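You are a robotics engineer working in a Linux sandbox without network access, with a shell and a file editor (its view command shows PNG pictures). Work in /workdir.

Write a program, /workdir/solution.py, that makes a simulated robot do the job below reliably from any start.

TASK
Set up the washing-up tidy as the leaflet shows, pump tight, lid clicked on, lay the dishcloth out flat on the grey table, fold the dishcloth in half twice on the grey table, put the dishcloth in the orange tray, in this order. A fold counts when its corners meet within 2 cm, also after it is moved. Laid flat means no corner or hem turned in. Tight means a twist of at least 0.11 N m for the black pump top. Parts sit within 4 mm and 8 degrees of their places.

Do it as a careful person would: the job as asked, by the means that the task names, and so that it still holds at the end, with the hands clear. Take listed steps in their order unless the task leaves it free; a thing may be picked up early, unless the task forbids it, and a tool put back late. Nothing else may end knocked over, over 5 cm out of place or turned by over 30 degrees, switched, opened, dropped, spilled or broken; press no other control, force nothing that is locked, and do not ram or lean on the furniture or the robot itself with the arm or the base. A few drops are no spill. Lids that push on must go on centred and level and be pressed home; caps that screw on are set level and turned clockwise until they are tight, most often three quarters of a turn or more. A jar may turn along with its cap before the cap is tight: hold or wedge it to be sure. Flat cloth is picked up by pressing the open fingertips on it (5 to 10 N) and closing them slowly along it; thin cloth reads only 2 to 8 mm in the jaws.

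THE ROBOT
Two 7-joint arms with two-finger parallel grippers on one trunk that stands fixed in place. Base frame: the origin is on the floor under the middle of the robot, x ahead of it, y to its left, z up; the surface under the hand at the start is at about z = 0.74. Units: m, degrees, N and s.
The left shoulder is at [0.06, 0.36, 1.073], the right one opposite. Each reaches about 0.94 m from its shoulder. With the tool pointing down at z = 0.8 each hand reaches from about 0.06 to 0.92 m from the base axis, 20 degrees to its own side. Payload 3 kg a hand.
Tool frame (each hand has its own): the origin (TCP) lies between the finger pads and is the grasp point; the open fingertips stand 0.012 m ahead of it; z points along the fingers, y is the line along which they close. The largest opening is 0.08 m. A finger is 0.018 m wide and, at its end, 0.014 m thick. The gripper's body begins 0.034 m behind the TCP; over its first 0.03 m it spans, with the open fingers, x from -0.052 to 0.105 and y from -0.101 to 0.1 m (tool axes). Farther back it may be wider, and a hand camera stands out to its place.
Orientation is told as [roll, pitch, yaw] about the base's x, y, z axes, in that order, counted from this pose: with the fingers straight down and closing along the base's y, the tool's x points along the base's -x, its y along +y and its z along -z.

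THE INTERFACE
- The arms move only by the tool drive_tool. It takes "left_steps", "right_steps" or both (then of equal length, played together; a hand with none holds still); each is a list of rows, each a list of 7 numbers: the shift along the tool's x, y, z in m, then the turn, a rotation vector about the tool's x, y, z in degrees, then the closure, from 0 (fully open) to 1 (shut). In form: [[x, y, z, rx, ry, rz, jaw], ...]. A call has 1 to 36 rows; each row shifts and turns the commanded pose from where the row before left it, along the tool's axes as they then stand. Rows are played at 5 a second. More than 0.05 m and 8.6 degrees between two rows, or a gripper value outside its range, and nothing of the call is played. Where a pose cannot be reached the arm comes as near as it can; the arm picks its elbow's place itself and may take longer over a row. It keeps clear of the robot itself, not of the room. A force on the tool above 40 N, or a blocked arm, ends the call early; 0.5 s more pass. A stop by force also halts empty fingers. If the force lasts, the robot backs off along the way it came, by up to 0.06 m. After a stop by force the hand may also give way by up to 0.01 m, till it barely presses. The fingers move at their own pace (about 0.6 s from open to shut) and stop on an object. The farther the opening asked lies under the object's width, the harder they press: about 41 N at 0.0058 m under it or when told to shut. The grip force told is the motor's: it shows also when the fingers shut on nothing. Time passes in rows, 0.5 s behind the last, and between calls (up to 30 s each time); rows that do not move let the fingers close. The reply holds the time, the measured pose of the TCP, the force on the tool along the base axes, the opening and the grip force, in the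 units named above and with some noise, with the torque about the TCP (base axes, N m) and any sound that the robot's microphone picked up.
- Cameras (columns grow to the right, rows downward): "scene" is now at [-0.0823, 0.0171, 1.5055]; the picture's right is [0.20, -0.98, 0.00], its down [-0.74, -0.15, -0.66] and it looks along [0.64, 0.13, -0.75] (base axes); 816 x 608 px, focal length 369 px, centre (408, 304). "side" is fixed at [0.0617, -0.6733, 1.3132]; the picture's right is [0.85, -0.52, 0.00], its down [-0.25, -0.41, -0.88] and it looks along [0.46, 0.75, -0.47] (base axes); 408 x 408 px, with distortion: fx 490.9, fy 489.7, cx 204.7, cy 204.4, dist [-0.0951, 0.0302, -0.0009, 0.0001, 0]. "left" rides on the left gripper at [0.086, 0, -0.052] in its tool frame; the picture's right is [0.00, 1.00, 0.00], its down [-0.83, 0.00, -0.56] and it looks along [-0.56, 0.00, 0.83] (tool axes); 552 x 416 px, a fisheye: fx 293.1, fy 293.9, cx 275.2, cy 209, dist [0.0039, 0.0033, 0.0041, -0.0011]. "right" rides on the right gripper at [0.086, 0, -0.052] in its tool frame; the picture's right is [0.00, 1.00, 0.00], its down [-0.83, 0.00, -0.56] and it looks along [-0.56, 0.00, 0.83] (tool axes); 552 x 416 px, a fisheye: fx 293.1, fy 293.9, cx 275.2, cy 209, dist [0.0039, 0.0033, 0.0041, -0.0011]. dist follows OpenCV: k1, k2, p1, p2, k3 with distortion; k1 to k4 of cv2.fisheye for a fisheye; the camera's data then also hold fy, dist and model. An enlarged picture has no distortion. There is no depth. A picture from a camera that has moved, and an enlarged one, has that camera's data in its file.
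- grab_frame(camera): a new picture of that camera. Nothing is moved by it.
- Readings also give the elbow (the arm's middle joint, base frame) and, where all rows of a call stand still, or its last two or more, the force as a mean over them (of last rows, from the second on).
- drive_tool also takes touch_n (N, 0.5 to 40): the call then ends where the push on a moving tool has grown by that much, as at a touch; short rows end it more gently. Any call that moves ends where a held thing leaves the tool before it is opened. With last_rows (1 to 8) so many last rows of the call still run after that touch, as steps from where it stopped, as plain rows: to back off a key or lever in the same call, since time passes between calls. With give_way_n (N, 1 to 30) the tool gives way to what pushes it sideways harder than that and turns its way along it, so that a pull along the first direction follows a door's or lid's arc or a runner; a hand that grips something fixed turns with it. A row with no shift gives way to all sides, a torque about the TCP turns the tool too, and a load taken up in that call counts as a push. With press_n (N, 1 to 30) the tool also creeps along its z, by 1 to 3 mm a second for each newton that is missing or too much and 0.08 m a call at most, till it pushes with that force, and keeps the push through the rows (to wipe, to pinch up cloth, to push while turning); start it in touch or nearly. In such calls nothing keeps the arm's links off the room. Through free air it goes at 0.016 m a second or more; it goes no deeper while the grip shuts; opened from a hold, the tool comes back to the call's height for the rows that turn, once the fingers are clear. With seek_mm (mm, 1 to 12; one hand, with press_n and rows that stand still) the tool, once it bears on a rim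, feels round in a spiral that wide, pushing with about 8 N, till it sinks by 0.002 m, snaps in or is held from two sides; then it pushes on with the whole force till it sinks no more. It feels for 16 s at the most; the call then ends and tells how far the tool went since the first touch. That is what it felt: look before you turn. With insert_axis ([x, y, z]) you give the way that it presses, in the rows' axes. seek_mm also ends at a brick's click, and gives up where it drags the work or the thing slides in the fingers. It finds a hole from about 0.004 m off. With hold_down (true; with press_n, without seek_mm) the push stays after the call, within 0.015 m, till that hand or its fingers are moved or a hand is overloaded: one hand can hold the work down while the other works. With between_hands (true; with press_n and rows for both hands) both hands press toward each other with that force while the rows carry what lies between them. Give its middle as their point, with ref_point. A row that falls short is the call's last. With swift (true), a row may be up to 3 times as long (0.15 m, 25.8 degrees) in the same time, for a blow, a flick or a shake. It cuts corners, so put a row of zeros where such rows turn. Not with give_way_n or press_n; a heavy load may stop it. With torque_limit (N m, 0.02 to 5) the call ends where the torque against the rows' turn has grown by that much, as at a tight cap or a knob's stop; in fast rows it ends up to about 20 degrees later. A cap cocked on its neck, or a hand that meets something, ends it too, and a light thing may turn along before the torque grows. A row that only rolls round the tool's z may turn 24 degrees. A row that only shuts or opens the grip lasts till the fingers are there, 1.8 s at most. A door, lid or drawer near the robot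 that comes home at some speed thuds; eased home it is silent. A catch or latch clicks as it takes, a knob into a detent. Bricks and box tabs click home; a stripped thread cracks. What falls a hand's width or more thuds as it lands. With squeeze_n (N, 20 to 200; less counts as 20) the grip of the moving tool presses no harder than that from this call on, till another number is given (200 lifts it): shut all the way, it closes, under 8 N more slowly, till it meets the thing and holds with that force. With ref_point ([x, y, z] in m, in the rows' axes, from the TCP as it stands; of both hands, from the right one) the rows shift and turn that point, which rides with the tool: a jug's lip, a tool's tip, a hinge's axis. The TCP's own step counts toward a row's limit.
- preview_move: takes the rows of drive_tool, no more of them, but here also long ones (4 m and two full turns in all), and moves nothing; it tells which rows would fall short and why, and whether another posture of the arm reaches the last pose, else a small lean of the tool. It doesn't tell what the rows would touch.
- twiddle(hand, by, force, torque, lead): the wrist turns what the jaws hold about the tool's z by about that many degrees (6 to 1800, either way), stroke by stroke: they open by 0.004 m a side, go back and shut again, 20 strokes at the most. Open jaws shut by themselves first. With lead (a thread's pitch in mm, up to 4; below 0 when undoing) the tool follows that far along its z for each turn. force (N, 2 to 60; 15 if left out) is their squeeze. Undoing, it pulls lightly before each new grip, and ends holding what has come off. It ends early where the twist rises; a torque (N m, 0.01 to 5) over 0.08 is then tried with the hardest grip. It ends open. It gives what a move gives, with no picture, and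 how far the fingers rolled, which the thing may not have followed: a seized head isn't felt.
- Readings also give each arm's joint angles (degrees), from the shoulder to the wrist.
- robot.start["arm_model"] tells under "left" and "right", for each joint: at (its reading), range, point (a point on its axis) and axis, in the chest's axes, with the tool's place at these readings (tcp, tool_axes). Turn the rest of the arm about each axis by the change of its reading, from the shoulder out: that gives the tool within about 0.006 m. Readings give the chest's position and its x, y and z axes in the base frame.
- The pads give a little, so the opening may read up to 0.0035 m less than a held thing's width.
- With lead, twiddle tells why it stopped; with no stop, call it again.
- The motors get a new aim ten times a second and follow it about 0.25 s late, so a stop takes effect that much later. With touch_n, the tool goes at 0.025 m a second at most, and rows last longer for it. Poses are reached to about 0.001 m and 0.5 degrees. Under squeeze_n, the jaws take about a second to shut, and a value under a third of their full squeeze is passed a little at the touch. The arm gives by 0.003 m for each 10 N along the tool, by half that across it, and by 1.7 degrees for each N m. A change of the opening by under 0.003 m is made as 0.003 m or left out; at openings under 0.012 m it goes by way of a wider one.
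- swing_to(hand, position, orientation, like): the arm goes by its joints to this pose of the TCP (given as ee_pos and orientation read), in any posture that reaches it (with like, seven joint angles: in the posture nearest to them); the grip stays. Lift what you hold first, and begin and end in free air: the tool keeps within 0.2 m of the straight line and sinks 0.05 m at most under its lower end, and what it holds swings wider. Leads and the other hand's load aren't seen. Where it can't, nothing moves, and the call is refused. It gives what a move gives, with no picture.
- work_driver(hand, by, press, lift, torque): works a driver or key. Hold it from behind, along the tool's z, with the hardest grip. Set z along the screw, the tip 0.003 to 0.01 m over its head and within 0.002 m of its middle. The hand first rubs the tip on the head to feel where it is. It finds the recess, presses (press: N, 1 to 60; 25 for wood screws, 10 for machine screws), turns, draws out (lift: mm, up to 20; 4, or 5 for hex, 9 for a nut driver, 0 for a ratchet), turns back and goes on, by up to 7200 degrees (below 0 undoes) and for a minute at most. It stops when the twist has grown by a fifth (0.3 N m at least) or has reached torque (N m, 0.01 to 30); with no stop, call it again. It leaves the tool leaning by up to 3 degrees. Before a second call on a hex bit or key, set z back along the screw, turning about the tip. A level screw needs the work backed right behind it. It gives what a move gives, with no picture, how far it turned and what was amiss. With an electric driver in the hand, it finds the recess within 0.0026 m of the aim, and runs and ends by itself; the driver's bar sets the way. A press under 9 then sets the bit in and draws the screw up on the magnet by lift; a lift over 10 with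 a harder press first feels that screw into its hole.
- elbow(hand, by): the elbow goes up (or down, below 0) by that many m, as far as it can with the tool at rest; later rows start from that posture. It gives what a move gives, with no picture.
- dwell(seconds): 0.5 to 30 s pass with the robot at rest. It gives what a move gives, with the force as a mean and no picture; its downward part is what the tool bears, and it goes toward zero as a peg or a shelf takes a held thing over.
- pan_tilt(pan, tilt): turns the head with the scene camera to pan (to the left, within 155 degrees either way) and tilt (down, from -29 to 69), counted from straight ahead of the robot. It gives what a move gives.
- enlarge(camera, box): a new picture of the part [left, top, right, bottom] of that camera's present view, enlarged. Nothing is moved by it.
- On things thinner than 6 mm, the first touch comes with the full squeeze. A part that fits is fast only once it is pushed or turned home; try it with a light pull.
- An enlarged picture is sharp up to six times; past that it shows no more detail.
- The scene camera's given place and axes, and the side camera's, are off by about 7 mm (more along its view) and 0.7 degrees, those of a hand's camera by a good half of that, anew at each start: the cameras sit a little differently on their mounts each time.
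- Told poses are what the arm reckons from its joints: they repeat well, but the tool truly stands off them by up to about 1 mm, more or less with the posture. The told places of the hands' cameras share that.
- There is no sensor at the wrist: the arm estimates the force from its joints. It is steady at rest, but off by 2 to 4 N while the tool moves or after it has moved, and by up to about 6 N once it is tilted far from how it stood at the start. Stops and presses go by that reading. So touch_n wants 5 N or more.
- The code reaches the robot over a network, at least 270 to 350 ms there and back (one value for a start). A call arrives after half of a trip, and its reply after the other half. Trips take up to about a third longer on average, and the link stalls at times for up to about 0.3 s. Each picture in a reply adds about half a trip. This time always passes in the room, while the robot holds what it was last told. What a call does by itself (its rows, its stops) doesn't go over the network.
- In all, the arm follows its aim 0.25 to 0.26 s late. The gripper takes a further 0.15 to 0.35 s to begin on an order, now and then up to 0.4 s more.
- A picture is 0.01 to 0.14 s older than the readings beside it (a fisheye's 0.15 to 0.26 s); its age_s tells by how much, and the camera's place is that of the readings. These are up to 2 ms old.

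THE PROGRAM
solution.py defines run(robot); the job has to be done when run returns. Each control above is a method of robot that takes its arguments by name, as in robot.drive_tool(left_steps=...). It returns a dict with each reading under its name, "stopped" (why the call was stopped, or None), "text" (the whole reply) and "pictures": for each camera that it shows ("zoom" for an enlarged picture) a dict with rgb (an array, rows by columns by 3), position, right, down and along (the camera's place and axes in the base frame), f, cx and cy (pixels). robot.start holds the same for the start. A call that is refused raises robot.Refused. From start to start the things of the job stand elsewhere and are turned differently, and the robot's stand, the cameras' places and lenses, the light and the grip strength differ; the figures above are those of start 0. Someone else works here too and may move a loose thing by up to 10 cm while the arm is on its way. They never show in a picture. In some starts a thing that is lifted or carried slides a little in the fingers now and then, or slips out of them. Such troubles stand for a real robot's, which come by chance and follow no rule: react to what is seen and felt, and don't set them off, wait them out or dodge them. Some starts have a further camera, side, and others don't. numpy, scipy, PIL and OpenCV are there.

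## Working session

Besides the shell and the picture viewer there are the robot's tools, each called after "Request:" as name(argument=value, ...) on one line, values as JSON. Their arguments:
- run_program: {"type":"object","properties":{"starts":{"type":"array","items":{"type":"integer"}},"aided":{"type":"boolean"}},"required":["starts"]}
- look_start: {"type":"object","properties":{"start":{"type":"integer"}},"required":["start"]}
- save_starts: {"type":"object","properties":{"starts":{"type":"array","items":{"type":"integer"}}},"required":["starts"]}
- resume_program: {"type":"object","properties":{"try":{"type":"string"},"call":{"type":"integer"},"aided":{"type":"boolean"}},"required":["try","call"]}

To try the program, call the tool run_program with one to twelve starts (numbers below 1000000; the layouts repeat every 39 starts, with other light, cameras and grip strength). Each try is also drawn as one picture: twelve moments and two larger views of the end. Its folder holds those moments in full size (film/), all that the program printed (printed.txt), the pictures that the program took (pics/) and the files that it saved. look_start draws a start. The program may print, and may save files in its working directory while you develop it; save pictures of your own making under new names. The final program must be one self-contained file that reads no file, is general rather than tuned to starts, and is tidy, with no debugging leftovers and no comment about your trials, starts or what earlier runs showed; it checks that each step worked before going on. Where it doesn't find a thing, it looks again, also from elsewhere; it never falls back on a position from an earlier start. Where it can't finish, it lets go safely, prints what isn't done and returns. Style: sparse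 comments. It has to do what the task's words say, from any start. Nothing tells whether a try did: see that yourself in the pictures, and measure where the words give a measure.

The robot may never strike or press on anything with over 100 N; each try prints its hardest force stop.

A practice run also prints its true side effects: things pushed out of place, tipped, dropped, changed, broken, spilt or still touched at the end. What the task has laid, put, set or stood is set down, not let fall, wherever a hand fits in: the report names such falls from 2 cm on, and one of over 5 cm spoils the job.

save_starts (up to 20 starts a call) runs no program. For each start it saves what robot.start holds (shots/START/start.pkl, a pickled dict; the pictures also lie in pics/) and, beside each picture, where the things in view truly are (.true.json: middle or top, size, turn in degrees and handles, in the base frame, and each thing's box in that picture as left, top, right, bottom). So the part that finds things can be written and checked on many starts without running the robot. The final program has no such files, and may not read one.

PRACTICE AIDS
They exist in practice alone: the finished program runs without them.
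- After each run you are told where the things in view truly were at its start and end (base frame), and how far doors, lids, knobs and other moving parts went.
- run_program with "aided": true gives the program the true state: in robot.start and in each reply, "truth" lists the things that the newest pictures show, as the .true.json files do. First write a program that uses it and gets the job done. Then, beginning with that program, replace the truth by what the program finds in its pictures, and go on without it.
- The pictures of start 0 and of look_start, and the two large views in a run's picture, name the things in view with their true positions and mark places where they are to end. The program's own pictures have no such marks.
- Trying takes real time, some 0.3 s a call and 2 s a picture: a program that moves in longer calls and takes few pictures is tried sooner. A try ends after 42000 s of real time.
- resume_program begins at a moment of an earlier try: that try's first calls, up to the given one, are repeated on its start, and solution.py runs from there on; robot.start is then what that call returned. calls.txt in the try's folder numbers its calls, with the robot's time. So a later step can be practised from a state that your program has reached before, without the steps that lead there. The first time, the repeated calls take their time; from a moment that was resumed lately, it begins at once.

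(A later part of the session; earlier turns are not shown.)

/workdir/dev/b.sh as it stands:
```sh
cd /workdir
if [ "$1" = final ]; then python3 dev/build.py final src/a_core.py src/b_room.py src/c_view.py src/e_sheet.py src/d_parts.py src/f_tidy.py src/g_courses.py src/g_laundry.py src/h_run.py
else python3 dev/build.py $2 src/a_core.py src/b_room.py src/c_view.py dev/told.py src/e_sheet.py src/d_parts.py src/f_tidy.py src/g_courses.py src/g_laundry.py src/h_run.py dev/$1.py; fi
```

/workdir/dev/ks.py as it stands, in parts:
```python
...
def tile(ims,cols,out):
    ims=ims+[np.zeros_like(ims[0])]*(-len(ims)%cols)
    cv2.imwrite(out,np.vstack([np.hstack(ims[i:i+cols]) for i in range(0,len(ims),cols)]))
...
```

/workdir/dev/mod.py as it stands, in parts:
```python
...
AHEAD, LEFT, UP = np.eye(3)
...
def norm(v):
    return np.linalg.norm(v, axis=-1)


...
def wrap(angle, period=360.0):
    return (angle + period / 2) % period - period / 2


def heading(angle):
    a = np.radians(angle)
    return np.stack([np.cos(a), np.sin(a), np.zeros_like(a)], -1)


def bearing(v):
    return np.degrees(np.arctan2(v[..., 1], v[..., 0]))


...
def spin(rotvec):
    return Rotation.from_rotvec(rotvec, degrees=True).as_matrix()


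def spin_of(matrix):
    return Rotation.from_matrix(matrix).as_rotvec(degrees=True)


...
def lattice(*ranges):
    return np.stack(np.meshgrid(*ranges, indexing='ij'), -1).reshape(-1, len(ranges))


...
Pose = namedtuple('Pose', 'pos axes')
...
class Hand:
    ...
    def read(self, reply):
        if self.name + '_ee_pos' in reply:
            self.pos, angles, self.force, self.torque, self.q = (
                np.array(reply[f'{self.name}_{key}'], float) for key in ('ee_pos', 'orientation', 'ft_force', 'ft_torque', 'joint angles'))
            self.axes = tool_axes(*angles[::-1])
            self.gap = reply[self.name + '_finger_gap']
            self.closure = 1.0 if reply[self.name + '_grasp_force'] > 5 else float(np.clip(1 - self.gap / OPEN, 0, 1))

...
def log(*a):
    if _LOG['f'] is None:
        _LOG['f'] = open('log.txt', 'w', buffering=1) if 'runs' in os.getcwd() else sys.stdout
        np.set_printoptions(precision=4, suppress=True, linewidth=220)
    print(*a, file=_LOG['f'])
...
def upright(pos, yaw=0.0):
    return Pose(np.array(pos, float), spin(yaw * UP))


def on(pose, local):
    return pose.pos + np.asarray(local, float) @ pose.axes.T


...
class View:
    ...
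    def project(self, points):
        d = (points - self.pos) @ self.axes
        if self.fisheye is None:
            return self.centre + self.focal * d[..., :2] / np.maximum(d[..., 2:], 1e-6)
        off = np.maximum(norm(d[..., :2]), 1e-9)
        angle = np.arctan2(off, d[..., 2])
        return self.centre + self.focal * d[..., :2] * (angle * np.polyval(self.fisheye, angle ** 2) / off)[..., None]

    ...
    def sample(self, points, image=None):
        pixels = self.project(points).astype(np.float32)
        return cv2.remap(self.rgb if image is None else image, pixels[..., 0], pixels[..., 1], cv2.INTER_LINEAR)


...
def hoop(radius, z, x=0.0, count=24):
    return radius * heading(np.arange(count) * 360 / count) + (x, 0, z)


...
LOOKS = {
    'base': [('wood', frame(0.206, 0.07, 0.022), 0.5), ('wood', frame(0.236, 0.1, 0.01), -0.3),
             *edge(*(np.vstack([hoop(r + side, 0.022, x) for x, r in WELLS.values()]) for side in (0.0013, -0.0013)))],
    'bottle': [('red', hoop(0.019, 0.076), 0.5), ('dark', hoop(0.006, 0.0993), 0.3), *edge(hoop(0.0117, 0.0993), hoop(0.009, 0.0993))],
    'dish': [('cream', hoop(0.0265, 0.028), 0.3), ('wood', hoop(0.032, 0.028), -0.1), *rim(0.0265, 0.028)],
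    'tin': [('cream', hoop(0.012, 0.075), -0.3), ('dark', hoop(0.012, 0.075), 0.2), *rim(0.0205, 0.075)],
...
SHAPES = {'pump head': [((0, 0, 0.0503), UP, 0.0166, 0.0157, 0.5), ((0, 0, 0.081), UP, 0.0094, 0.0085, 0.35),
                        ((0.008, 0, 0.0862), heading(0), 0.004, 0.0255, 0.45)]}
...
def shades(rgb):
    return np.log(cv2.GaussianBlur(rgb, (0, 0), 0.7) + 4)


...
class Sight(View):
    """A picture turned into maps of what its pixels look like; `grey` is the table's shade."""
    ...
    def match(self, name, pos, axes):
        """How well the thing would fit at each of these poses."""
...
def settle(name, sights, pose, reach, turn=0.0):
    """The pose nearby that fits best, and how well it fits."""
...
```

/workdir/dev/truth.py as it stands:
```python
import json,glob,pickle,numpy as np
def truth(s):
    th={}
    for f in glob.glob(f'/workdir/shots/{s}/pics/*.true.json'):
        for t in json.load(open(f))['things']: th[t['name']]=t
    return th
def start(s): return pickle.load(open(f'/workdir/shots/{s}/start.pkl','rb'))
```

Request:
run_program(starts=[6004,6043,6082,6070,6076], aided=true)

```text
start 6004: the program ran to its end; ended at 593 s after 272 calls; force stops 0; side effects: none; picture: runs/065_start6004/film.png
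truly, at the start (base frame, m): tidy base middle [0.605, 0.371, 0.751], turned -87.0 degrees; brown soap bottle middle [0.725, 0.374, 0.789], turned 158.0 degrees; brush dish middle [0.429, 0.419, 0.754], turned -164.0 degrees; steel tin middle [0.59, 0.195, 0.777], turned 52.0 degrees; round pot brush middle [0.372, 0.255, 0.772], turned -81.0 degrees; black pump top middle [0.506, 0.515, 0.754], turned -83.0 degrees; wooden tin lid middle [0.488, 0.29, 0.748], turned 66.0 degrees; dishcloth middle [0.541, 0.021, 0.757], its own corners [[0.512, 0.043, 0.741], [0.477, -0.019, 0.749], [0.538, -0.08, 0.745], [0.652, 0.116, 0.741]], 31% lying open; grey table top [0.648, 0.09, 0.74], turned -90.0 degrees; tray top [0.602, -0.159, 0.744], turned -98.0 degrees; pump block middle [0.512, 0.369, 0.768], turned -65.0 degrees; orange tray middle [0.602, -0.159, 0.751], turned -98.0 degrees; tidy leaflet middle [0.874, 0.274, 0.873], turned -90.0 degrees
truly, at the end (base frame, m): tidy base middle [0.605, 0.372, 0.751], turned -85.0 degrees; brown soap bottle middle [0.6, 0.443, 0.795], turned -77.0 degrees; brush dish middle [0.606, 0.371, 0.76], turned 58.0 degrees; steel tin middle [0.612, 0.303, 0.783], turned 53.0 degrees; round pot brush middle [0.608, 0.371, 0.782], turned -160.0 degrees; black pump top middle [0.591, 0.442, 0.827], turned -87.0 degrees; wooden tin lid middle [0.612, 0.303, 0.823], turned 96.0 degrees; dishcloth middle [0.541, 0.021, 0.757], its own corners [[0.512, 0.043, 0.741], [0.477, -0.019, 0.749], [0.538, -0.08, 0.745], [0.652, 0.116, 0.741]], 31% lying open; grey table top [0.648, 0.09, 0.74], turned -90.0 degrees; tray top [0.602, -0.159, 0.744], turned -98.0 degrees; pump block middle [0.512, 0.369, 0.768], turned -65.0 degrees; drip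 stand insert middle [0.774, -0.635, 0.937], turned -90.0 degrees; drip stand middle [0.779, -0.635, 0.926], turned -90.0 degrees
The tidy is set up and the folded dishcloth is in the tray.
corners apart 227 mm, open 0.31

start 6043: the program ran to its end; ended at 608 s after 278 calls; force stops 0; side effects: none; picture: runs/065_start6043/film.png
truly, at the start (base frame, m): tidy base middle [0.605, 0.371, 0.751], turned -87.0 degrees; brown soap bottle middle [0.725, 0.374, 0.789], turned 158.0 degrees; brush dish middle [0.429, 0.419, 0.754], turned -164.0 degrees; steel tin middle [0.59, 0.195, 0.777], turned 52.0 degrees; round pot brush middle [0.372, 0.255, 0.772], turned -81.0 degrees; black pump top middle [0.506, 0.515, 0.754], turned -83.0 degrees; wooden tin lid middle [0.488, 0.29, 0.748], turned 66.0 degrees; dishcloth middle [0.541, 0.021, 0.757], its own corners [[0.512, 0.043, 0.741], [0.477, -0.019, 0.749], [0.538, -0.08, 0.745], [0.652, 0.116, 0.741]], 31% lying open; grey table top [0.648, 0.09, 0.74], turned -90.0 degrees; tray top [0.602, -0.159, 0.744], turned -98.0 degrees; pump block middle [0.512, 0.369, 0.768], turned -65.0 degrees; orange tray middle [0.602, -0.159, 0.751], turned -98.0 degrees
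truly, at the end (base frame, m): tidy base middle [0.605, 0.37, 0.751], turned -86.0 degrees; brown soap bottle middle [0.6, 0.44, 0.795], turned 3.0 degrees; brush dish middle [0.604, 0.37, 0.76], turned 57.0 degrees; steel tin middle [0.609, 0.301, 0.783], turned 52.0 degrees; round pot brush middle [0.603, 0.371, 0.782], turned 160.0 degrees; black pump top middle [0.591, 0.439, 0.827], turned -83.0 degrees; wooden tin lid middle [0.609, 0.301, 0.823], turned 86.0 degrees; dishcloth middle [0.541, 0.021, 0.757], its own corners [[0.512, 0.043, 0.741], [0.477, -0.019, 0.749], [0.538, -0.08, 0.745], [0.652, 0.116, 0.741]], 31% lying open; grey table top [0.648, 0.09, 0.74], turned -90.0 degrees; tray top [0.602, -0.159, 0.744], turned -98.0 degrees; pump block middle [0.512, 0.369, 0.768], turned -65.0 degrees; drip stand insert middle [0.774, -0.635, 0.937], turned -90.0 degrees; drip stand middle [0.779, -0.635, 0.926], turned -90.0 degrees
The tidy is set up and the folded dishcloth is in the tray.
corners apart 227 mm, open 0.31

start 6082: the program ran to its end; ended at 649 s after 318 calls; force stops 0; side effects: none; picture: runs/065_start6082/film.png
truly, at the start (base frame, m): tidy base middle [0.605, 0.371, 0.751], turned -87.0 degrees; brown soap bottle middle [0.725, 0.374, 0.789], turned 158.0 degrees; brush dish middle [0.429, 0.419, 0.754], turned -164.0 degrees; steel tin middle [0.59, 0.195, 0.777], turned 52.0 degrees; round pot brush middle [0.372, 0.255, 0.772], turned -81.0 degrees; black pump top middle [0.506, 0.515, 0.754], turned -83.0 degrees; wooden tin lid middle [0.488, 0.29, 0.748], turned 66.0 degrees; dishcloth middle [0.541, 0.021, 0.757], its own corners [[0.512, 0.043, 0.741], [0.477, -0.019, 0.749], [0.538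, -0.08, 0.745], [0.652, 0.116, 0.741]], 31% lying open; grey table top [0.648, 0.09, 0.74], turned -90.0 degrees; tray top [0.602, -0.159, 0.744], turned -98.0 degrees; pump block middle [0.512, 0.369, 0.768], turned -65.0 degrees; orange tray middle [0.602, -0.159, 0.751], turned -98.0 degrees; tidy leaflet middle [0.874, 0.274, 0.873], turned -90.0 degrees
truly, at the end (base frame, m): tidy base middle [0.605, 0.37, 0.751], turned -86.0 degrees; brown soap bottle middle [0.6, 0.439, 0.795], turned -1.0 degrees; brush dish middle [0.606, 0.369, 0.76], turned 56.0 degrees; steel tin middle [0.61, 0.299, 0.783], turned 72.0 degrees; round pot brush middle [0.607, 0.37, 0.782], turned -161.0 degrees; black pump top middle [0.592, 0.439, 0.827], turned -87.0 degrees; wooden tin lid middle [0.61, 0.299, 0.823], turned 96.0 degrees; dishcloth middle [0.541, 0.021, 0.757], its own corners [[0.512, 0.043, 0.741], [0.477, -0.019, 0.749], [0.538, -0.08, 0.745], [0.652, 0.116, 0.741]], 31% lying open; grey table top [0.648, 0.09, 0.74], turned -90.0 degrees; tray top [0.602, -0.159, 0.744], turned -98.0 degrees; pump block middle [0.512, 0.369, 0.768], turned -65.0 degrees; drip stand insert middle [0.774, -0.635, 0.937], turned -90.0 degrees; drip stand middle [0.779, -0.635, 0.926], turned -90.0 degrees
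The tidy is set up and the folded dishcloth is in the tray.
corners apart 227 mm, open 0.31

start 6070: the program ran to its end; ended at 709 s after 343 calls; force stops 0; side effects: none; picture: runs/065_start6070/film.png
truly, at the start (base frame, m): tidy base middle [0.649, 0.354, 0.751], turned 99.0 degrees; brown soap bottle middle [0.426, 0.234, 0.789], turned 158.0 degrees; brush dish middle [0.521, 0.228, 0.754], turned 99.0 degrees; steel tin middle [0.449, 0.123, 0.777], turned 79.0 degrees; round pot brush middle [0.356, 0.429, 0.772], turned -117.0 degrees; black pump top middle [0.42, 0.499, 0.754], turned -136.0 degrees; wooden tin lid middle [0.374, 0.33, 0.748], turned -74.0 degrees; dishcloth middle [0.562, 0.003, 0.758], its own corners [[0.534, 0.005, 0.741], [0.507, -0.072, 0.747], [0.56, -0.085, 0.763], [0.661, 0.118, 0.741]], 30% lying open; grey table top [0.648, 0.09, 0.74], turned -90.0 degrees; tray top [0.486, -0.204, 0.744], turned -71.0 degrees; pump block middle [0.512, 0.372, 0.768], turned -82.0 degrees; orange tray middle [0.486, -0.204, 0.751], turned -71.0 degrees
truly, at the end (base frame, m): tidy base middle [0.648, 0.353, 0.751], turned 98.0 degrees; brown soap bottle middle [0.658, 0.283, 0.795], turned -125.0 degrees; brush dish middle [0.647, 0.353, 0.76], turned -70.0 degrees; steel tin middle [0.636, 0.423, 0.783], turned 98.0 degrees; round pot brush middle [0.646, 0.353, 0.782], turned -77.0 degrees; black pump top middle [0.666, 0.284, 0.827], turned 101.0 degrees; wooden tin lid middle [0.636, 0.423, 0.823], turned -127.0 degrees; dishcloth middle [0.562, 0.003, 0.758], its own corners [[0.534, 0.005, 0.741], [0.507, -0.072, 0.747], [0.56, -0.085, 0.763], [0.661, 0.118, 0.741]], 30% lying open; grey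 table top [0.648, 0.09, 0.74], turned -90.0 degrees; tray top [0.486, -0.204, 0.744], turned -71.0 degrees; pump block middle [0.512, 0.372, 0.768], turned -82.0 degrees; drip stand insert middle [0.774, -0.635, 0.937], turned -90.0 degrees; drip stand middle [0.779, -0.635, 0.926], turned -90.0 degrees
The tidy is set up and the folded dishcloth is in the tray.
corners apart 245 mm, open 0.30

start 6076: the program ran to its end; ended at 746 s after 362 calls; force stops 1, the hardest at 40 N; side effects: none; picture: runs/065_start6076/film.png
truly, at the start (base frame, m): tidy base middle [0.71, 0.435, 0.751], turned -93.0 degrees; brown soap bottle middle [0.814, 0.458, 0.789], turned 61.0 degrees; brush dish middle [0.509, 0.351, 0.754], turned 28.0 degrees; steel tin middle [0.606, 0.359, 0.777], turned 165.0 degrees; round pot brush middle [0.515, 0.526, 0.772], turned 150.0 degrees; black pump top middle [0.658, 0.625, 0.754], turned 52.0 degrees; wooden tin lid middle [0.468, 0.609, 0.748], turned -18.0 degrees; dishcloth middle [0.689, 0.142, 0.755], its own corners [[0.643, 0.145, 0.741], [0.668, 0.044, 0.747], [0.702, 0.046, 0.741], [0.685, 0.199, 0.742]], 32% lying open; grey table top [0.748, 0.19, 0.74], turned -90.0 degrees; tray top [0.536, -0.13, 0.744], turned -95.0 degrees; orange tray middle [0.536, -0.13, 0.751], turned -95.0 degrees; pump block middle [0.538, 0.445, 0.768], turned -61.0 degrees
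truly, at the end (base frame, m): tidy base middle [0.71, 0.434, 0.751], turned -92.0 degrees; brown soap bottle middle [0.713, 0.504, 0.795], turned 8.0 degrees; brush dish middle [0.709, 0.434, 0.76], turned -132.0 degrees; steel tin middle [0.707, 0.365, 0.783], turned 163.0 degrees; round pot brush middle [0.709, 0.435, 0.782], turned 140.0 degrees; black pump top middle [0.705, 0.503, 0.827], turned -84.0 degrees; wooden tin lid middle [0.707, 0.365, 0.823], turned -38.0 degrees; dishcloth middle [0.689, 0.142, 0.755], its own corners [[0.643, 0.145, 0.741], [0.668, 0.044, 0.747], [0.702, 0.046, 0.741], [0.685, 0.199, 0.742]], 32% lying open; grey table top [0.748, 0.19, 0.74], turned -90.0 degrees; tray top [0.536, -0.13, 0.744], turned -95.0 degrees; pump block middle [0.538, 0.445, 0.768], turned -61.0 degrees
The tidy is set up and the folded dishcloth is in the tray.
corners apart 156 mm, open 0.32
```

```bash
cd /workdir; grep "RESCUE\|COAX\|TROUBLE\|PLAN relay" runs/065_start*/log.txt | cut -c1-150; grep -B2 "spout off" runs/065_start6076/log.txt | cut -c1-150; grep -n -B6 -A3 "stopped\|STOP" runs/065_start6076/log.txt | grep -v "as was asked" | grep -i -B4 -A3 "above\|40 N" | cut -c1-190 | head -30; cat > dev/w9.py <<'E'
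import glob,re,numpy as np
w=lambda a:(a+180)%360-180
rows=[]
for f in sorted(glob.glob('/workdir/runs/0[4-6]*/log.txt')):
    L=open(f).read().split('\n'); idx=[i for i,l in enumerate(L) if 'spout off' in l]
    if not idx: continue
    i=idx[-1]; off=float(L[i].split()[-1])
    try:
        p=re.search(r'SEEN pump fit (\S+).*? yaw (\S+) .*true yaw (\S+)',L[i-2]).groups(); b=re.search(r'SEEN base fit (\S+).*? yaw (\S+) .*true yaw (\S+)',L[i-1]).groups()
    except Exception: continue
    if abs(off)>5: continue
    st=[l for l in L[:i] if 'PLAN strokes' in l][-1].split()[-2:]
    rows.append((f.split('/')[3],int(f.split('/')[3].split('start')[1])%39,off,w(float(p[2])-float(b[2])),w(float(p[1])+90-float(p[2])),w(float(b[1])-float(b[2])),float(p[0]),st))
A=np.array([r[2:7] for r in rows]); print(len(A),'off,true,pump err,base err,fit: mean',A.mean(0).round(2),'sd',A.std(0).round(2))
print('true hist',np.unique(A[:,1],return_counts=True)); print('off hist',np.unique(A[:,0],return_counts=True))
for r in rows:
    if abs(r[3])>=5 or abs(r[3]-r[2])>=4: print(r)
E
python3 dev/w9.py
```

```text
runs/065_start6004/log.txt:RESCUE pump [0.486  0.5102 0.779 ] 12.7 [-112.1038   51.7158    0.039     0.0126]
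runs/065_start6004/log.txt:TROUBLE the pump cannot be reached
runs/065_start6004/log.txt:PLAN relay 0.034
runs/065_start6043/log.txt:RESCUE pump [0.4849 0.5107 0.779 ] 12.6 [-112.1038   51.7158    0.039     0.0126]
runs/065_start6043/log.txt:TROUBLE the pump cannot be reached
runs/065_start6043/log.txt:PLAN relay 0.034
runs/065_start6070/log.txt:RESCUE pump [0.4191 0.506  0.7582] 7.4 [106.632  -14.9601   0.0182  -0.0083]
runs/065_start6070/log.txt:TROUBLE the pump cannot be reached
runs/065_start6070/log.txt:TROUBLE the grip on the pump has missed
runs/065_start6070/log.txt:TROUBLE the grip on the pump has missed
runs/065_start6076/log.txt:RESCUE pump [0.6596 0.6133 0.7648] 9.6 [ 86.464  -24.5771   0.0248  -0.0057]
runs/065_start6076/log.txt:TROUBLE the pump cannot be reached
runs/065_start6076/log.txt:PLAN relay 0.034
runs/065_start6082/log.txt:RESCUE pump [0.4864 0.5094 0.779 ] 12.5 [-112.1038   51.7158    0.039     0.0126]
runs/065_start6082/log.txt:TROUBLE the pump cannot be reached
runs/065_start6082/log.txt:RESCUE pump [0.4874 0.5145 0.7749] 12.5 [-107.9772   54.5605    0.0349    0.013 ]
runs/065_start6082/log.txt:TROUBLE the pump cannot be reached
runs/065_start6082/log.txt:PLAN relay 0.034
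   SEEN pump fit 1.26 at [0.7137 0.5035 0.782 ] yaw -24 moved [ 1.6 -1. ] err [0.5 0.1] true yaw 66 tilt 0 foot 0.782
   SEEN base fit 1.03 at [0.709  0.4352 0.74  ] yaw -92 moved [-0.6  0.4] err [-1.   0.2] true yaw -92 tilt 0 foot 0.740
   spout off 159
--
   SEEN pump fit 1.12 at [0.7119 0.5034 0.782 ] yaw -167 moved [-0.2 -1.1] err [-0.4 -0.5] true yaw -77 tilt 0 foot 0.782
   SEEN base fit 0.96 at [0.709 0.435 0.74 ] yaw -92 moved [-0.  -0.2] err [0. 1.] true yaw -92 tilt 0 foot 0.740
   spout off 15
--
   SEEN pump fit 1.11 at [0.7121 0.5032 0.782 ] yaw -174 moved [-0.  -1.3] err [ 0.6 -1.7] true yaw -89 tilt 0 foot 0.782
   SEEN base fit 0.96 at [0.709  0.4345 0.74  ] yaw -92 moved [-0.  -0.4] err [-0.   0.5] true yaw -92 tilt 0 foot 0.740
   spout off 8
--
   SEEN pump fit 1.11 at [0.712 0.504 0.782] yaw 165 moved [-0.1 -0.5] err [0.9 1.3] true yaw -97 tilt 0 foot 0.782
   SEEN base fit 0.97 at [0.7091 0.4347 0.74  ] yaw -92 moved [0.2 0.1] err [0.1 0.7] true yaw -92 tilt 0 foot 0.740
   spout off -13
--
   SEEN pump fit 1.13 at [0.7121 0.5037 0.782 ] yaw -158 moved [-0.  -0.8] err [ 0.2 -0.4] true yaw -67 tilt 0 foot 0.782
   SEEN base fit 0.97 at [0.709  0.4347 0.74  ] yaw -92 moved [-0.2  0. ] err [-0.   0.7] true yaw -92 tilt 0 foot 0.740
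   spout off 24
--
   SEEN pump fit 1.09 at [0.7128 0.5038 0.782 ] yaw -168 moved [ 0.7 -0.7] err [ 0.5 -0.9] true yaw -84 tilt 0 foot 0.782
   SEEN base fit 0.97 at [0.7091 0.4346 0.74  ] yaw -92 moved [ 0.1 -0.1] err [0.1 0.6] true yaw -92 tilt 0 foot 0.740
   spout off 14
--
   SEEN pump fit 1.13 at [0.7128 0.5043 0.782 ] yaw 167 moved [ 0.7 -0.2] err [0.5 1.2] true yaw -94 tilt 0 foot 0.782
   SEEN base fit 0.99 at [0.7089 0.4345 0.74  ] yaw -92 moved [-0.1 -0. ] err [-0.1  0.5] true yaw -92 tilt 0 foot 0.740
   spout off -11
--
   SEEN pump fit 1.12 at [0.7136 0.5037 0.782 ] yaw -158 moved [ 1.5 -0.8] err [ 0.7 -0.4] true yaw -67 tilt 0 foot 0.782
   SEEN base fit 0.99 at [0.7092 0.4347 0.74  ] yaw -92 moved [0.2 0.1] err [0.2 0.7] true yaw -92 tilt 0 foot 0.740
   spout off 24
--
   SEEN pump fit 1.13 at [0.7134 0.5038 0.782 ] yaw 176 moved [ 1.3 -0.7] err [-0.1  1.3] true yaw -84 tilt 0 foot 0.782
   SEEN base fit 0.98 at [0.709  0.4344 0.74  ] yaw -92 moved [-0.2 -0.3] err [-0.   0.4] true yaw -92 tilt 0 foot 0.740
   spout off -2
66-RESCUE pump [0.6596 0.6133 0.7648] 9.6 [ 86.464  -24.5771   0.0248  -0.0057]
67-  #35 t86.3 drive[2] {'touch_n': 8} L[0.6593,0.6129,0.8278] o[-0.1,-24.7,86.4] F[0.4,-2.2,-1.7] T[0.16,-0.05,-0.29] g0.0741  
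68:  #36 t94.1 drive[34] {'touch_n': 6} L[0.6605,0.6123,0.766] o[-0.3,-24.7,86.4] F[0.3,-3.0,-0.5] T[0.2,-0.25,-0.23] g0.0741 STOP:row 34 (left hand): touch 
69-   short by -0.0018
70:  #37 t95.6 drive[1]  L[0.6602,0.6122,0.7672] o[-0.2,-24.5,86.5] F[1.1,-2.1,-1.3] T[0.03,0.0,-0.2] g0.0334 STOP:row 1 (left hand): the force on the tool passed its limit at 40 N (the read
71-  #38 t97.3 drive[4]  L[0.6596,0.6126,0.8856] o[-0.2,-24.6,86.6] F[1.0,-4.4,-1.9] T[0.13,-0.09,-0.2] g0.0333  {'stops so far': '1, the hardest at 40 N'}
72-   gap 0.0333
73-  #39 t100.3 swing  L[0.6201,0.2798,0.88] o[0.1,-24.6,56.4] F[0.3,-1.8,-1.2] T[0.0,-0.04,-0.09] g0.0333  {'stops so far': '1, the hardest at 40 N'}
74-PLAN set down [0.62   0.2785 0.76  ] 3.2
75-  #40 t106.2 drive[4] {'touch_n': 8} L[0.6205,0.2786,0.7721] o[0.1,-24.6,56.4] F[0.7,-1.1,-0.6] T[0.01,-0.04,-0.09] g0.0333  {'stops so far': '1, the hardest at 40 N'}
76:  #41 t107.6 drive[4] {'touch_n': 6} L[0.6207,0.2783,0.7673] o[0.1,-24.7,56.4] F[0.2,-2.5,-0.5] T[0.12,-0.16,-0.19] g0.0333 STOP:row 3 (left hand): touch {'stops so far': '1, the hardest 
77-   short by 0.0073
78-  #42 t108.6 drive[1]  L[0.6206,0.2785,0.7673] o[0.1,-24.6,56.4] F[0.1,-2.2,-0.8] T[0.13,-0.15,-0.19] g0.0333  {'stops so far': '1, the hardest at 40 N'}
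79-  #43 t110.1 drive[1]  L[0.6206,0.2785,0.7672] o[0.1,-24.6,56.4] F[-0.1,-2.2,-0.8] T[0.13,-0.11,-0.22] g0.0443  {'stops so far': '1, the hardest at 40 N'}
--
117-   gap 0.0327
118-  #67 t175.9 drive[6]  L[0.6184,0.2755,0.8824] o[0.1,17.4,-75.3] F[-1.0,-1.4,-1.3] T[0.09,-0.19,-0.35] g0.0327  {'stops so far': '1, the hardest at 40 N'}
119-PLAN relay 0.034
120-  #68 t178.6 swing  L[0.5504,0.2388,0.8805] o[-12.1,-0.1,-59.9] F[-0.2,-0.5,0.4] T[0.08,-0.05,-0.18] g0.0327  {'stops so far': '1, the hardest at 40 N'}
121-PLAN set down [0.5507 0.2389 0.7609] 4.4
122-  #69 t183.7 drive[4] {'touch_n': 8} L[0.5506,0.2388,0.7731] o[-12.1,0.0,-60.0] F[-0.2,-1.0,1.4] T[0.08,-0.03,-0.02] g0.0327  {'stops so far': '1, the hardest at 40 N'}
123:  #70 t185.4 drive[4] {'touch_n': 6} L[0.5507,0.2391,0.7618] o[-12.0,0.0,-60.0] F[-1.5,-0.6,0.4] T[0.11,-0.2,-0.1] g0.0327 STOP:row 4 (left hand): touch {'stops so far': '1, the hardest 
124-   short by 0.0009
125-  #71 t186.5 drive[1]  L[0.5507,0.239,0.7618] o[-12.0,0.0,-60.0] F[-1.6,-0.6,0.6] T[0.1,-0.2,-0.11] g0.0327  {'stops so far': '1, the hardest at 40 N'}
126-  #72 t187.9 drive[1]  L[0.5507,0.239,0.7622] o[-12.0,0.0,-60.0] F[-1.8,-0.3,0.4] T[0.06,-0.23,-0.06] g0.0437  {'stops so far': '1, the hardest at 40 N'}
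--
153-  #87 t230.7 drive[6]  L[0.551,0.2354,0.8769] o[-0.1,45.1,-60.5] F[-0.5,-4.3,-3.2] T[0.43,-0.14,-0.69] g0.0331  {'stops so far': '1, the hardest at 40 N'}
154-  #88 t234.9 swing  L[0.7129,0.5046,0.938] o[0.2,-45.1,-5.9] F[0.4,0.2,2.1] T[-0.01,0.2,-0.15] g0.0331  {'stops so far': '1, the hardest at 40 N'}
155-  #89 t-1.0 grab_ {'camera': 'left'}   
156-   SEEN bottle fit 1.50 at [0.7121 0.5061 0.746 ] yaw -0 moved [-1.5  1.8] err [0.1 1.1] true yaw 62 tilt 0 foot 0.746
86 off,true,pump err,base err,fit: mean [ 0.27  0.47 -0.13  0.07  1.21] sd [1.87 2.55 2.3  0.52 0.09]
true hist (array([-5., -4., -3., -2., -1.,  0.,  1.,  2.,  3.,  4.,  5.,  6.,  8.]), array([ 1,  1,  8,  8, 17, 11, 13, 10,  9,  2,  2,  2,  2]))
off hist (array([-4., -3., -2., -1., -0.,  1.,  2.,  3.,  4.]), array([ 2,  5,  7, 14, 18, 23,  6,  5,  6]))
('040_start171', 15, 1.0, -4.0, 5.0, 0.0, 1.11, ['0', '-90'])
('045_start195', 0, -1.0, -5.0, 5.0, 1.0, 1.18, ['0', '-100'])
('046_start252', 18, 4.0, 8.0, -4.0, 0.0, 1.06, ['0', '-60'])
('047_start4031', 14, -1.0, 3.0, -4.0, 0.0, 1.18, ['0', '-30'])
('048_start4061', 5, 3.0, 6.0, -2.0, 0.0, 1.1, ['0', '-120'])
('051_start4061', 5, 3.0, 5.0, -3.0, 0.0, 1.11, ['0', '-120'])
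('052_start280', 7, -4.0, 1.0, -6.0, 0.0, 1.21, ['0', '-40'])
('054_start317', 5, 1.0, -3.0, 4.0, 0.0, 1.14, ['0', '-120'])
('063_start423', 33, 3.0, -1.0, 3.0, -1.0, 1.33, ['-12', '130'])
('063_start6031', 25, 4.0, 5.0, -1.0, 1.0, 1.11, ['0', '-110'])
('063_start6037', 31, 4.0, 6.0, -1.0, 1.0, 1.24, ['0', '-60'])
('065_start6076', 31, -2.0, 8.0, -10.0, 0.0, 1.13, ['0', '10'])
```

```bash
cd /workdir; sh dev/b.sh r_mix mod; cd dev; cat > wa.py <<'E'
from fake import *
import pickle,glob,re
def load(run):
    out=[]
    with open(f'/workdir/runs/{run}/sights.pkl','rb') as f:
        while True:
            try: out.append(pickle.load(f))
            except EOFError: return out
def sight(d):
    p=dict(d['picture']); p['rgb']=cv2.imdecode(p['rgb'],1); return Sight(p,d['holder'],d['mount'],d['grey'])
def pairs(run):
    D=[d for d in load(run)]; out=[]
    for a,b in zip(D,D[1:]):
        if a['wide'] and b['wide'] and 'pump' in a['fitted'] and 'dish' not in a['fitted'] and norm(a['tcp']-b['tcp'])<0.003 and 70<norm(spin_of(a['holder']@b['holder'].T))<90 and 'pump' in b['truth']: out.append((a,b))
    return out
def true_pose(d):
    t=d['truth']['pump']; return upright(np.array(t['centre'])-.0085*heading(t['yaw']-90)-.045*UP,t['yaw']-90)
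if __name__=='__main__':
    from PIL import Image
    rows=[]
    for run,ks in (('065_start6076',(-1,-3,-4)),('046_start252',(-1,)),('052_start280',(-1,)),('045_start195',(-1,))):
        try: P=pairs(run)
        except FileNotFoundError: continue
        for k in ks:
            ims=[]
            for d in P[k]:
                s=sight(d); T=true_pose(P[k][1]); c=s.project(on(T,(0.01,0,0.08))); x,y=(c-75).astype(int)
                im=cv2.resize(np.clip(np.pad(s.rgb,((100,100),(100,100),(0,0)))[y+100:y+250,x+100:x+250]*1.8,0,255).astype(np.uint8),None,fx=3,fy=3,interpolation=cv2.INTER_CUBIC)
                for q in s.project(on(T,lattice([.012,.034],[-.004,.004],[.082,.09]))): cv2.circle(im,tuple(((q-(x,y))*3+1).astype(int).tolist()),2,(0,255,0),-1)
                ims.append(im)
            rows.append(np.vstack(ims))
    Image.fromarray(np.hstack(rows[:4])).save('../pics/wa.png')
E
python3 wa.py; ls ../runs/*/sights.pkl | wc -l
```

```text
160
```

View /workdir/pics/wa.png

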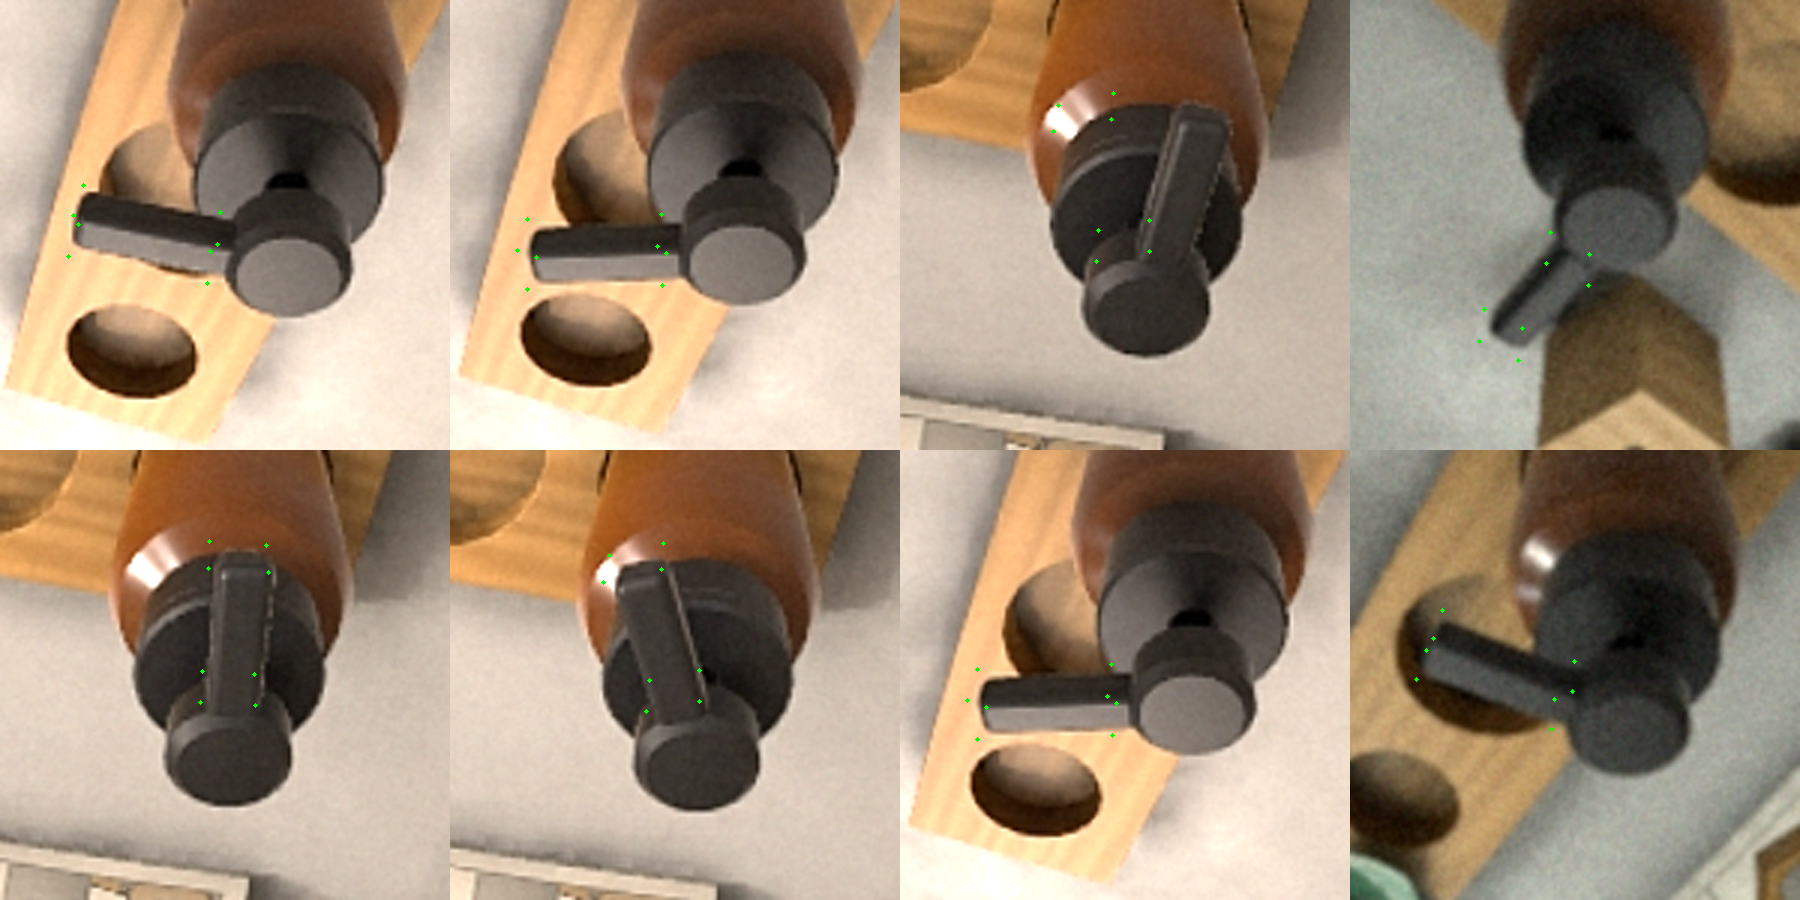

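```bash
cd /workdir/dev; nproc; cat > wb.py <<'E'
from wa import *
import os
out=[]
for f in sorted(glob.glob('/workdir/runs/0[4-6]*/sights.pkl')):
    run=f.split('/')[3]
    try: P=pairs(run)
    except Exception as e: continue
    P=[(a,b) for a,b in P if np.allclose(a['things']['pump'][1],b['things']['pump'][1]) and b['truth']['pump']['tilt']<2 and abs(b['truth']['pump']['foot_top_z'][0]-0.782)<0.0011]
    out+=[(run,a,b) for a,b in P[-2:]]
pickle.dump(out,open('/tmp/spouts.pkl','wb')); print(len(out))
E
python3 wb.py; cat > wc.py <<'E'
from wa import *
from multiprocessing import Pool
cv2.setNumThreads(1)
D=pickle.load(open('/tmp/spouts.pkl','rb'))
base=list(SHAPES['pump head'])
def variant(r,z,w=0.45,l=0.0255,x=0.008): return base[:2]+[((x,0,z),heading(0),r,l,w)]
V={'now':base,'r36':variant(.0036,.0862),'r32':variant(.0032,.0862),'r28':variant(.0028,.0862),'r32 z857':variant(.0032,.0857),'r32 z867':variant(.0032,.0867)}
if len(sys.argv)>1: V=eval(sys.argv[1])
def one(i):
    run,a,b=D[i]; S=[sight(a),sight(b)]; T=true_pose(b); k=Pose(*b['things']['pump']); k=Pose(k.pos-0.004*UP,k.axes); r=[]
    if abs(wrap(bearing(k.axes[:,0])-bearing(T.axes[:,0])))>55: k=Pose(k.pos,T.axes)
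    for v in V.values():
        mod.SHAPES['pump head']=v; p,fit=settle('pump',S,k,0.005,60); r.append((wrap(bearing(p.axes[:,0])-bearing(T.axes[:,0])),fit,1000*norm((p.pos-T.pos)[:2])))
    return r
with Pool(os.cpu_count()) as p: R=np.array(p.map(one,range(len(D))))
for j,n in enumerate(V):
    e=R[:,j,0]; print('%-14s mean %.2f sd %.2f  >3: %d  >4: %d max %.1f  fit %.3f min %.2f pos %.2f'%(n,e.mean(),e.std(),(abs(e)>3).sum(),(abs(e)>4).sum(),abs(e).max(),R[:,j,1].mean(),R[:,j,1].min(),R[:,j,2].mean()), [D[i][0][4:] for i in np.argsort(-abs(e))[:3]])
E
time OMP_NUM_THREADS=1 OPENBLAS_NUM_THREADS=1 python3 wc.py
```

```text
2
175
now            mean -0.13 sd 2.30  >3: 19  >4: 14 max 9.7  fit 1.206 min 0.99 pos 1.12 ['start6076', 'start4022', 'start252']
r36            mean -0.07 sd 2.41  >3: 27  >4: 16 max 9.8  fit 1.192 min 0.98 pos 1.12 ['start6076', 'start6070', 'start4022']
r32            mean -0.13 sd 2.72  >3: 36  >4: 22 max 10.8  fit 1.155 min 1.00 pos 1.13 ['start317', 'start6076', 'start240']
r28            mean -0.64 sd 5.37  >3: 96  >4: 61 max 45.3  fit 1.134 min 0.96 pos 1.23 ['start4060', 'start317', 'start313']
r32 z857       mean 0.18 sd 4.42  >3: 38  >4: 24 max 45.6  fit 1.149 min 1.00 pos 1.15 ['start4060', 'start195', 'start317']
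r32 z867       mean -0.18 sd 3.02  >3: 54  >4: 32 max 11.3  fit 1.157 min 1.00 pos 1.14 ['start317', 'start6076', 'start240']
real	2m24.279s
user	4m40.953s
sys	0m1.961s
```

```bash
cd /workdir/dev; cat > wd.py <<'E'
from wa import *
from multiprocessing import Pool
cv2.setNumThreads(1)
D=pickle.load(open('/tmp/spouts.pkl','rb'))
# mean gradient picture of the spout's cross-section and of the head's top, after aligning each view on the head
def one(i):
    run,a,b=D[i]; T=true_pose(b); out=[]
    for d in (a,b):
        s=sight(d); g=sum(np.hypot(*np.gradient(shades(s.rgb)[...,c])) for c in range(3)).astype(np.float32); g=np.tanh(g/0.25)
        sh=lattice(np.arange(-3,3.1,.25),np.arange(-3,3.1,.25),[0])/1000
        ring=on(T,hoop(0.0088,0.0897,count=48)); f=s.sample(ring+sh[:,None],g).mean(1); P=Pose(T.pos+sh[f.argmax()],T.axes)
        eye=(s.pos-P.pos)@P.axes
        grid=np.stack(np.meshgrid(np.arange(-0.014,0.04,.0002),np.arange(-0.016,0.016,.0002),[0.089],indexing='xy'),-1)[:,:,0]
        out.append((bearing(eye),eye,s.sample(on(P,grid),g),s.sample(on(P,grid))))
    return out
with Pool(2) as p: R=sum(p.map(one,range(len(D))),[])
from PIL import Image
rows=[]
for c in (0,45,90,135,180):
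    sel=[r for r in R if abs(abs(r[0])-c)<15]
    G=np.mean([r[2] if r[0]>0 else r[2][::-1] for r in sel],0); C=np.mean([r[3] if r[0]>0 else r[3][::-1] for r in sel],0)
    print(c,len(sel),np.mean([np.abs(r[1]) for r in sel],0).round(3)); prof=G[:,150:220].mean(1); ys=np.arange(-16,16,.2)
    print('   peaks y',[(round(ys[k],1),round(float(prof[k]),2)) for k in np.flatnonzero(prof==ndimage.maximum_filter1d(prof,7)) if prof[k]>.3])
    rows.append(np.vstack([np.repeat(G[...,None],3,2)*255,np.clip(C*2,0,255)]))
Image.fromarray(np.hstack(rows).astype(np.uint8)).resize((1800,427)).save('../pics/wd.png')
E
OMP_NUM_THREADS=1 python3 wd.py
```

```text
0 18 [0.084 0.012 0.19 ]
   peaks y [(np.float64(-10.2), 0.61), (np.float64(-9.0), 0.61), (np.float64(-4.8), 0.67), (np.float64(-3.4), 0.72), (np.float64(-1.4), 0.37), (np.float64(3.2), 0.79), (np.float64(5.4), 0.7), (np.float64(11.0), 0.51), (np.float64(15.8), 0.64)]
45 107 [0.062 0.062 0.188]
   peaks y [(np.float64(-10.6), 0.3), (np.float64(-3.0), 0.82), (np.float64(3.2), 0.78), (np.float64(7.6), 0.75), (np.float64(10.8), 0.56), (np.float64(14.4), 0.53)]
90 31 [0.013 0.086 0.192]
   peaks y [(np.float64(-2.6), 0.94), (np.float64(2.8), 0.92), (np.float64(8.0), 0.96)]
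135 63 [0.058 0.063 0.19 ]
   peaks y [(np.float64(-2.8), 0.93), (np.float64(3.2), 0.83), (np.float64(5.4), 0.78), (np.float64(6.8), 0.81)]
180 11 [0.087 0.005 0.194]
   peaks y [(np.float64(-6.6), 0.44), (np.float64(-3.6), 0.93), (np.float64(3.8), 0.9)]
```

View /workdir/pics/wd.png

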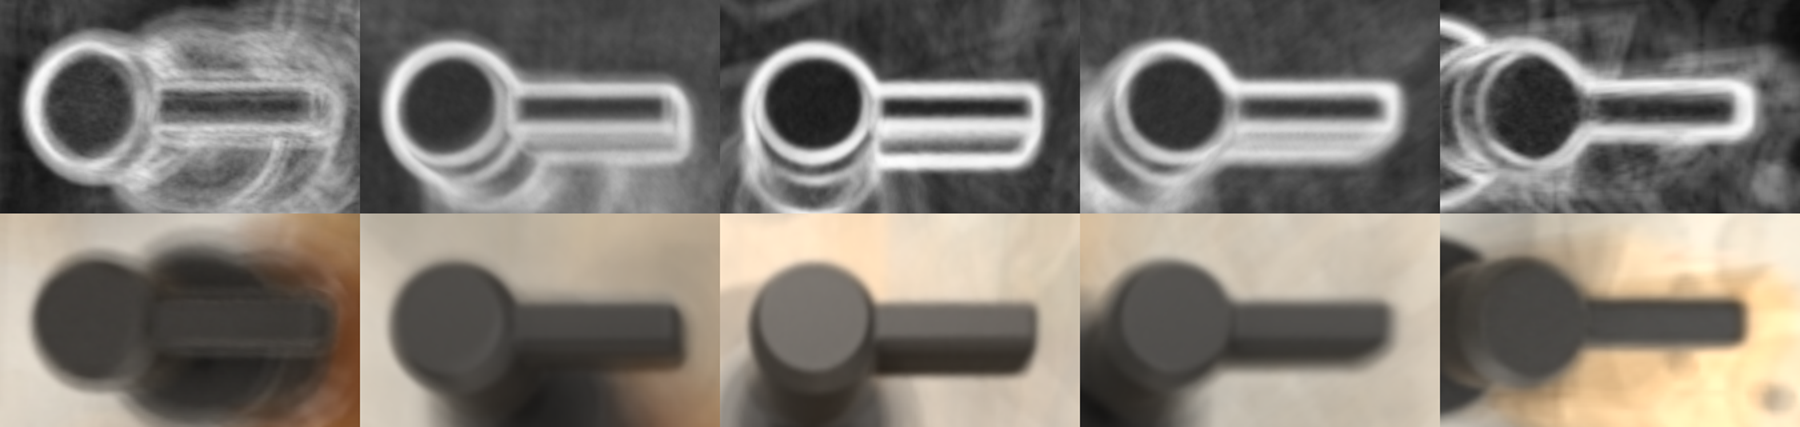

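```bash
cd /workdir/dev; cat > we.py <<'E'
from wa import *
from multiprocessing import Pool
cv2.setNumThreads(1)
D=pickle.load(open('/tmp/spouts.pkl','rb'))
xs=np.linspace(0.012,0.032,16)
def look(kind,ring=0.0088,w=0.0031,neg=0.7,bottom=0.0,rw=1.0):
    L=[(kind,hoop(ring,0.0897,count=36),rw),(kind,hoop(0.006,0.0897),-rw*neg),(kind,lattice(xs,[-w,w],[0.089]),1),(kind,lattice(xs,[0],[0.089]),-neg)]
    if bottom: L.append((kind,lattice(xs,[-.0035,.0035],[0.083]),bottom))
    return L
V={'sharp':look('sharp'),'sharp neg.3':look('sharp',neg=.3),'sharp bottom':look('sharp',bottom=.7),'sharp w33':look('sharp',w=.0034,ring=.009),'g':look('g'),'g bottom':look('g',bottom=.7),'g neg.3 b':look('g',neg=.3,bottom=.7)}
def spout(sights,pump):
    turns, shifts = np.arange(-15, 15.1, 0.5), 0.0005 * lattice(range(-6, 7), range(-6, 7), [0])
    axes = np.repeat(spin(turns[:, None] * UP) @ pump.axes, len(shifts), 0)
    pos = np.tile(pump.pos + shifts, (len(turns), 1))
    fits = sum(sight.match('spout', pos, axes).reshape(len(turns), -1).max(1) for sight in sights)
    return Pose(pump.pos, spin(turns[fits.argmax()] * UP) @ pump.axes),fits.max()
def one(i):
    run,a,b=D[i]; S=[sight(a),sight(b)]; T=true_pose(b); k=Pose(*b['things']['pump']); k=Pose(k.pos-0.004*UP,k.axes); r=[]
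    for s in S: s.maps['g']=np.tanh(sum(np.hypot(*np.gradient(shades(s.rgb)[...,c])) for c in range(3)).astype(np.float32)/0.25)
    if abs(wrap(bearing(k.axes[:,0])-bearing(T.axes[:,0])))>55: k=Pose(k.pos,T.axes)
    p0,fit=settle('pump',S,k,0.005,60)
    for v in V.values():
        mod.LOOKS['spout']=v; p,fit=spout(S,p0); r.append((wrap(bearing(p.axes[:,0])-bearing(T.axes[:,0])),fit))
    return r
with Pool(2) as p: R=np.array(p.map(one,range(len(D))))
for j,n in enumerate(V):
    e=R[:,j,0]; print('%-14s mean %.2f sd %.2f  >2: %d >3: %d  >4: %d max %.1f  fit %.3f min %.2f'%(n,e.mean(),e.std(),(abs(e)>2).sum(),(abs(e)>3).sum(),(abs(e)>4).sum(),abs(e).max(),R[:,j,1].mean(),R[:,j,1].min()), [D[i][0][4:] for i in np.argsort(-abs(e))[:3]])
E
time OMP_NUM_THREADS=1 OPENBLAS_NUM_THREADS=1 python3 we.py
```

```text
sharp          mean 0.00 sd 0.71  >2: 0 >3: 0  >4: 0 max 2.0  fit 2.920 min 2.16 ['start237', 'start324', 'start240']
sharp neg.3    mean -0.03 sd 0.70  >2: 1 >3: 0  >4: 0 max 2.2  fit 3.383 min 2.86 ['start4026', 'start412', 'start277']
sharp bottom   mean 0.05 sd 0.88  >2: 7 >3: 0  >4: 0 max 2.1  fit 3.964 min 3.13 ['start242', 'start4071', 'start6000']
sharp w33      mean -0.07 sd 0.75  >2: 2 >3: 0  >4: 0 max 2.5  fit 2.873 min 2.06 ['start4020', 'start4018', 'start412']
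g              mean 0.01 sd 0.73  >2: 1 >3: 0  >4: 0 max 2.1  fit 2.794 min 1.89 ['start242', 'start237', 'start4068']
g bottom       mean -0.03 sd 0.90  >2: 4 >3: 0  >4: 0 max 2.6  fit 3.710 min 2.85 ['start242', 'start313', 'start313']
g neg.3 b      mean -0.07 sd 0.96  >2: 8 >3: 0  >4: 0 max 2.6  fit 4.064 min 3.35 ['start242', 'start313', 'start313']
real	2m35.722s
user	4m35.473s
sys	0m30.895s
```

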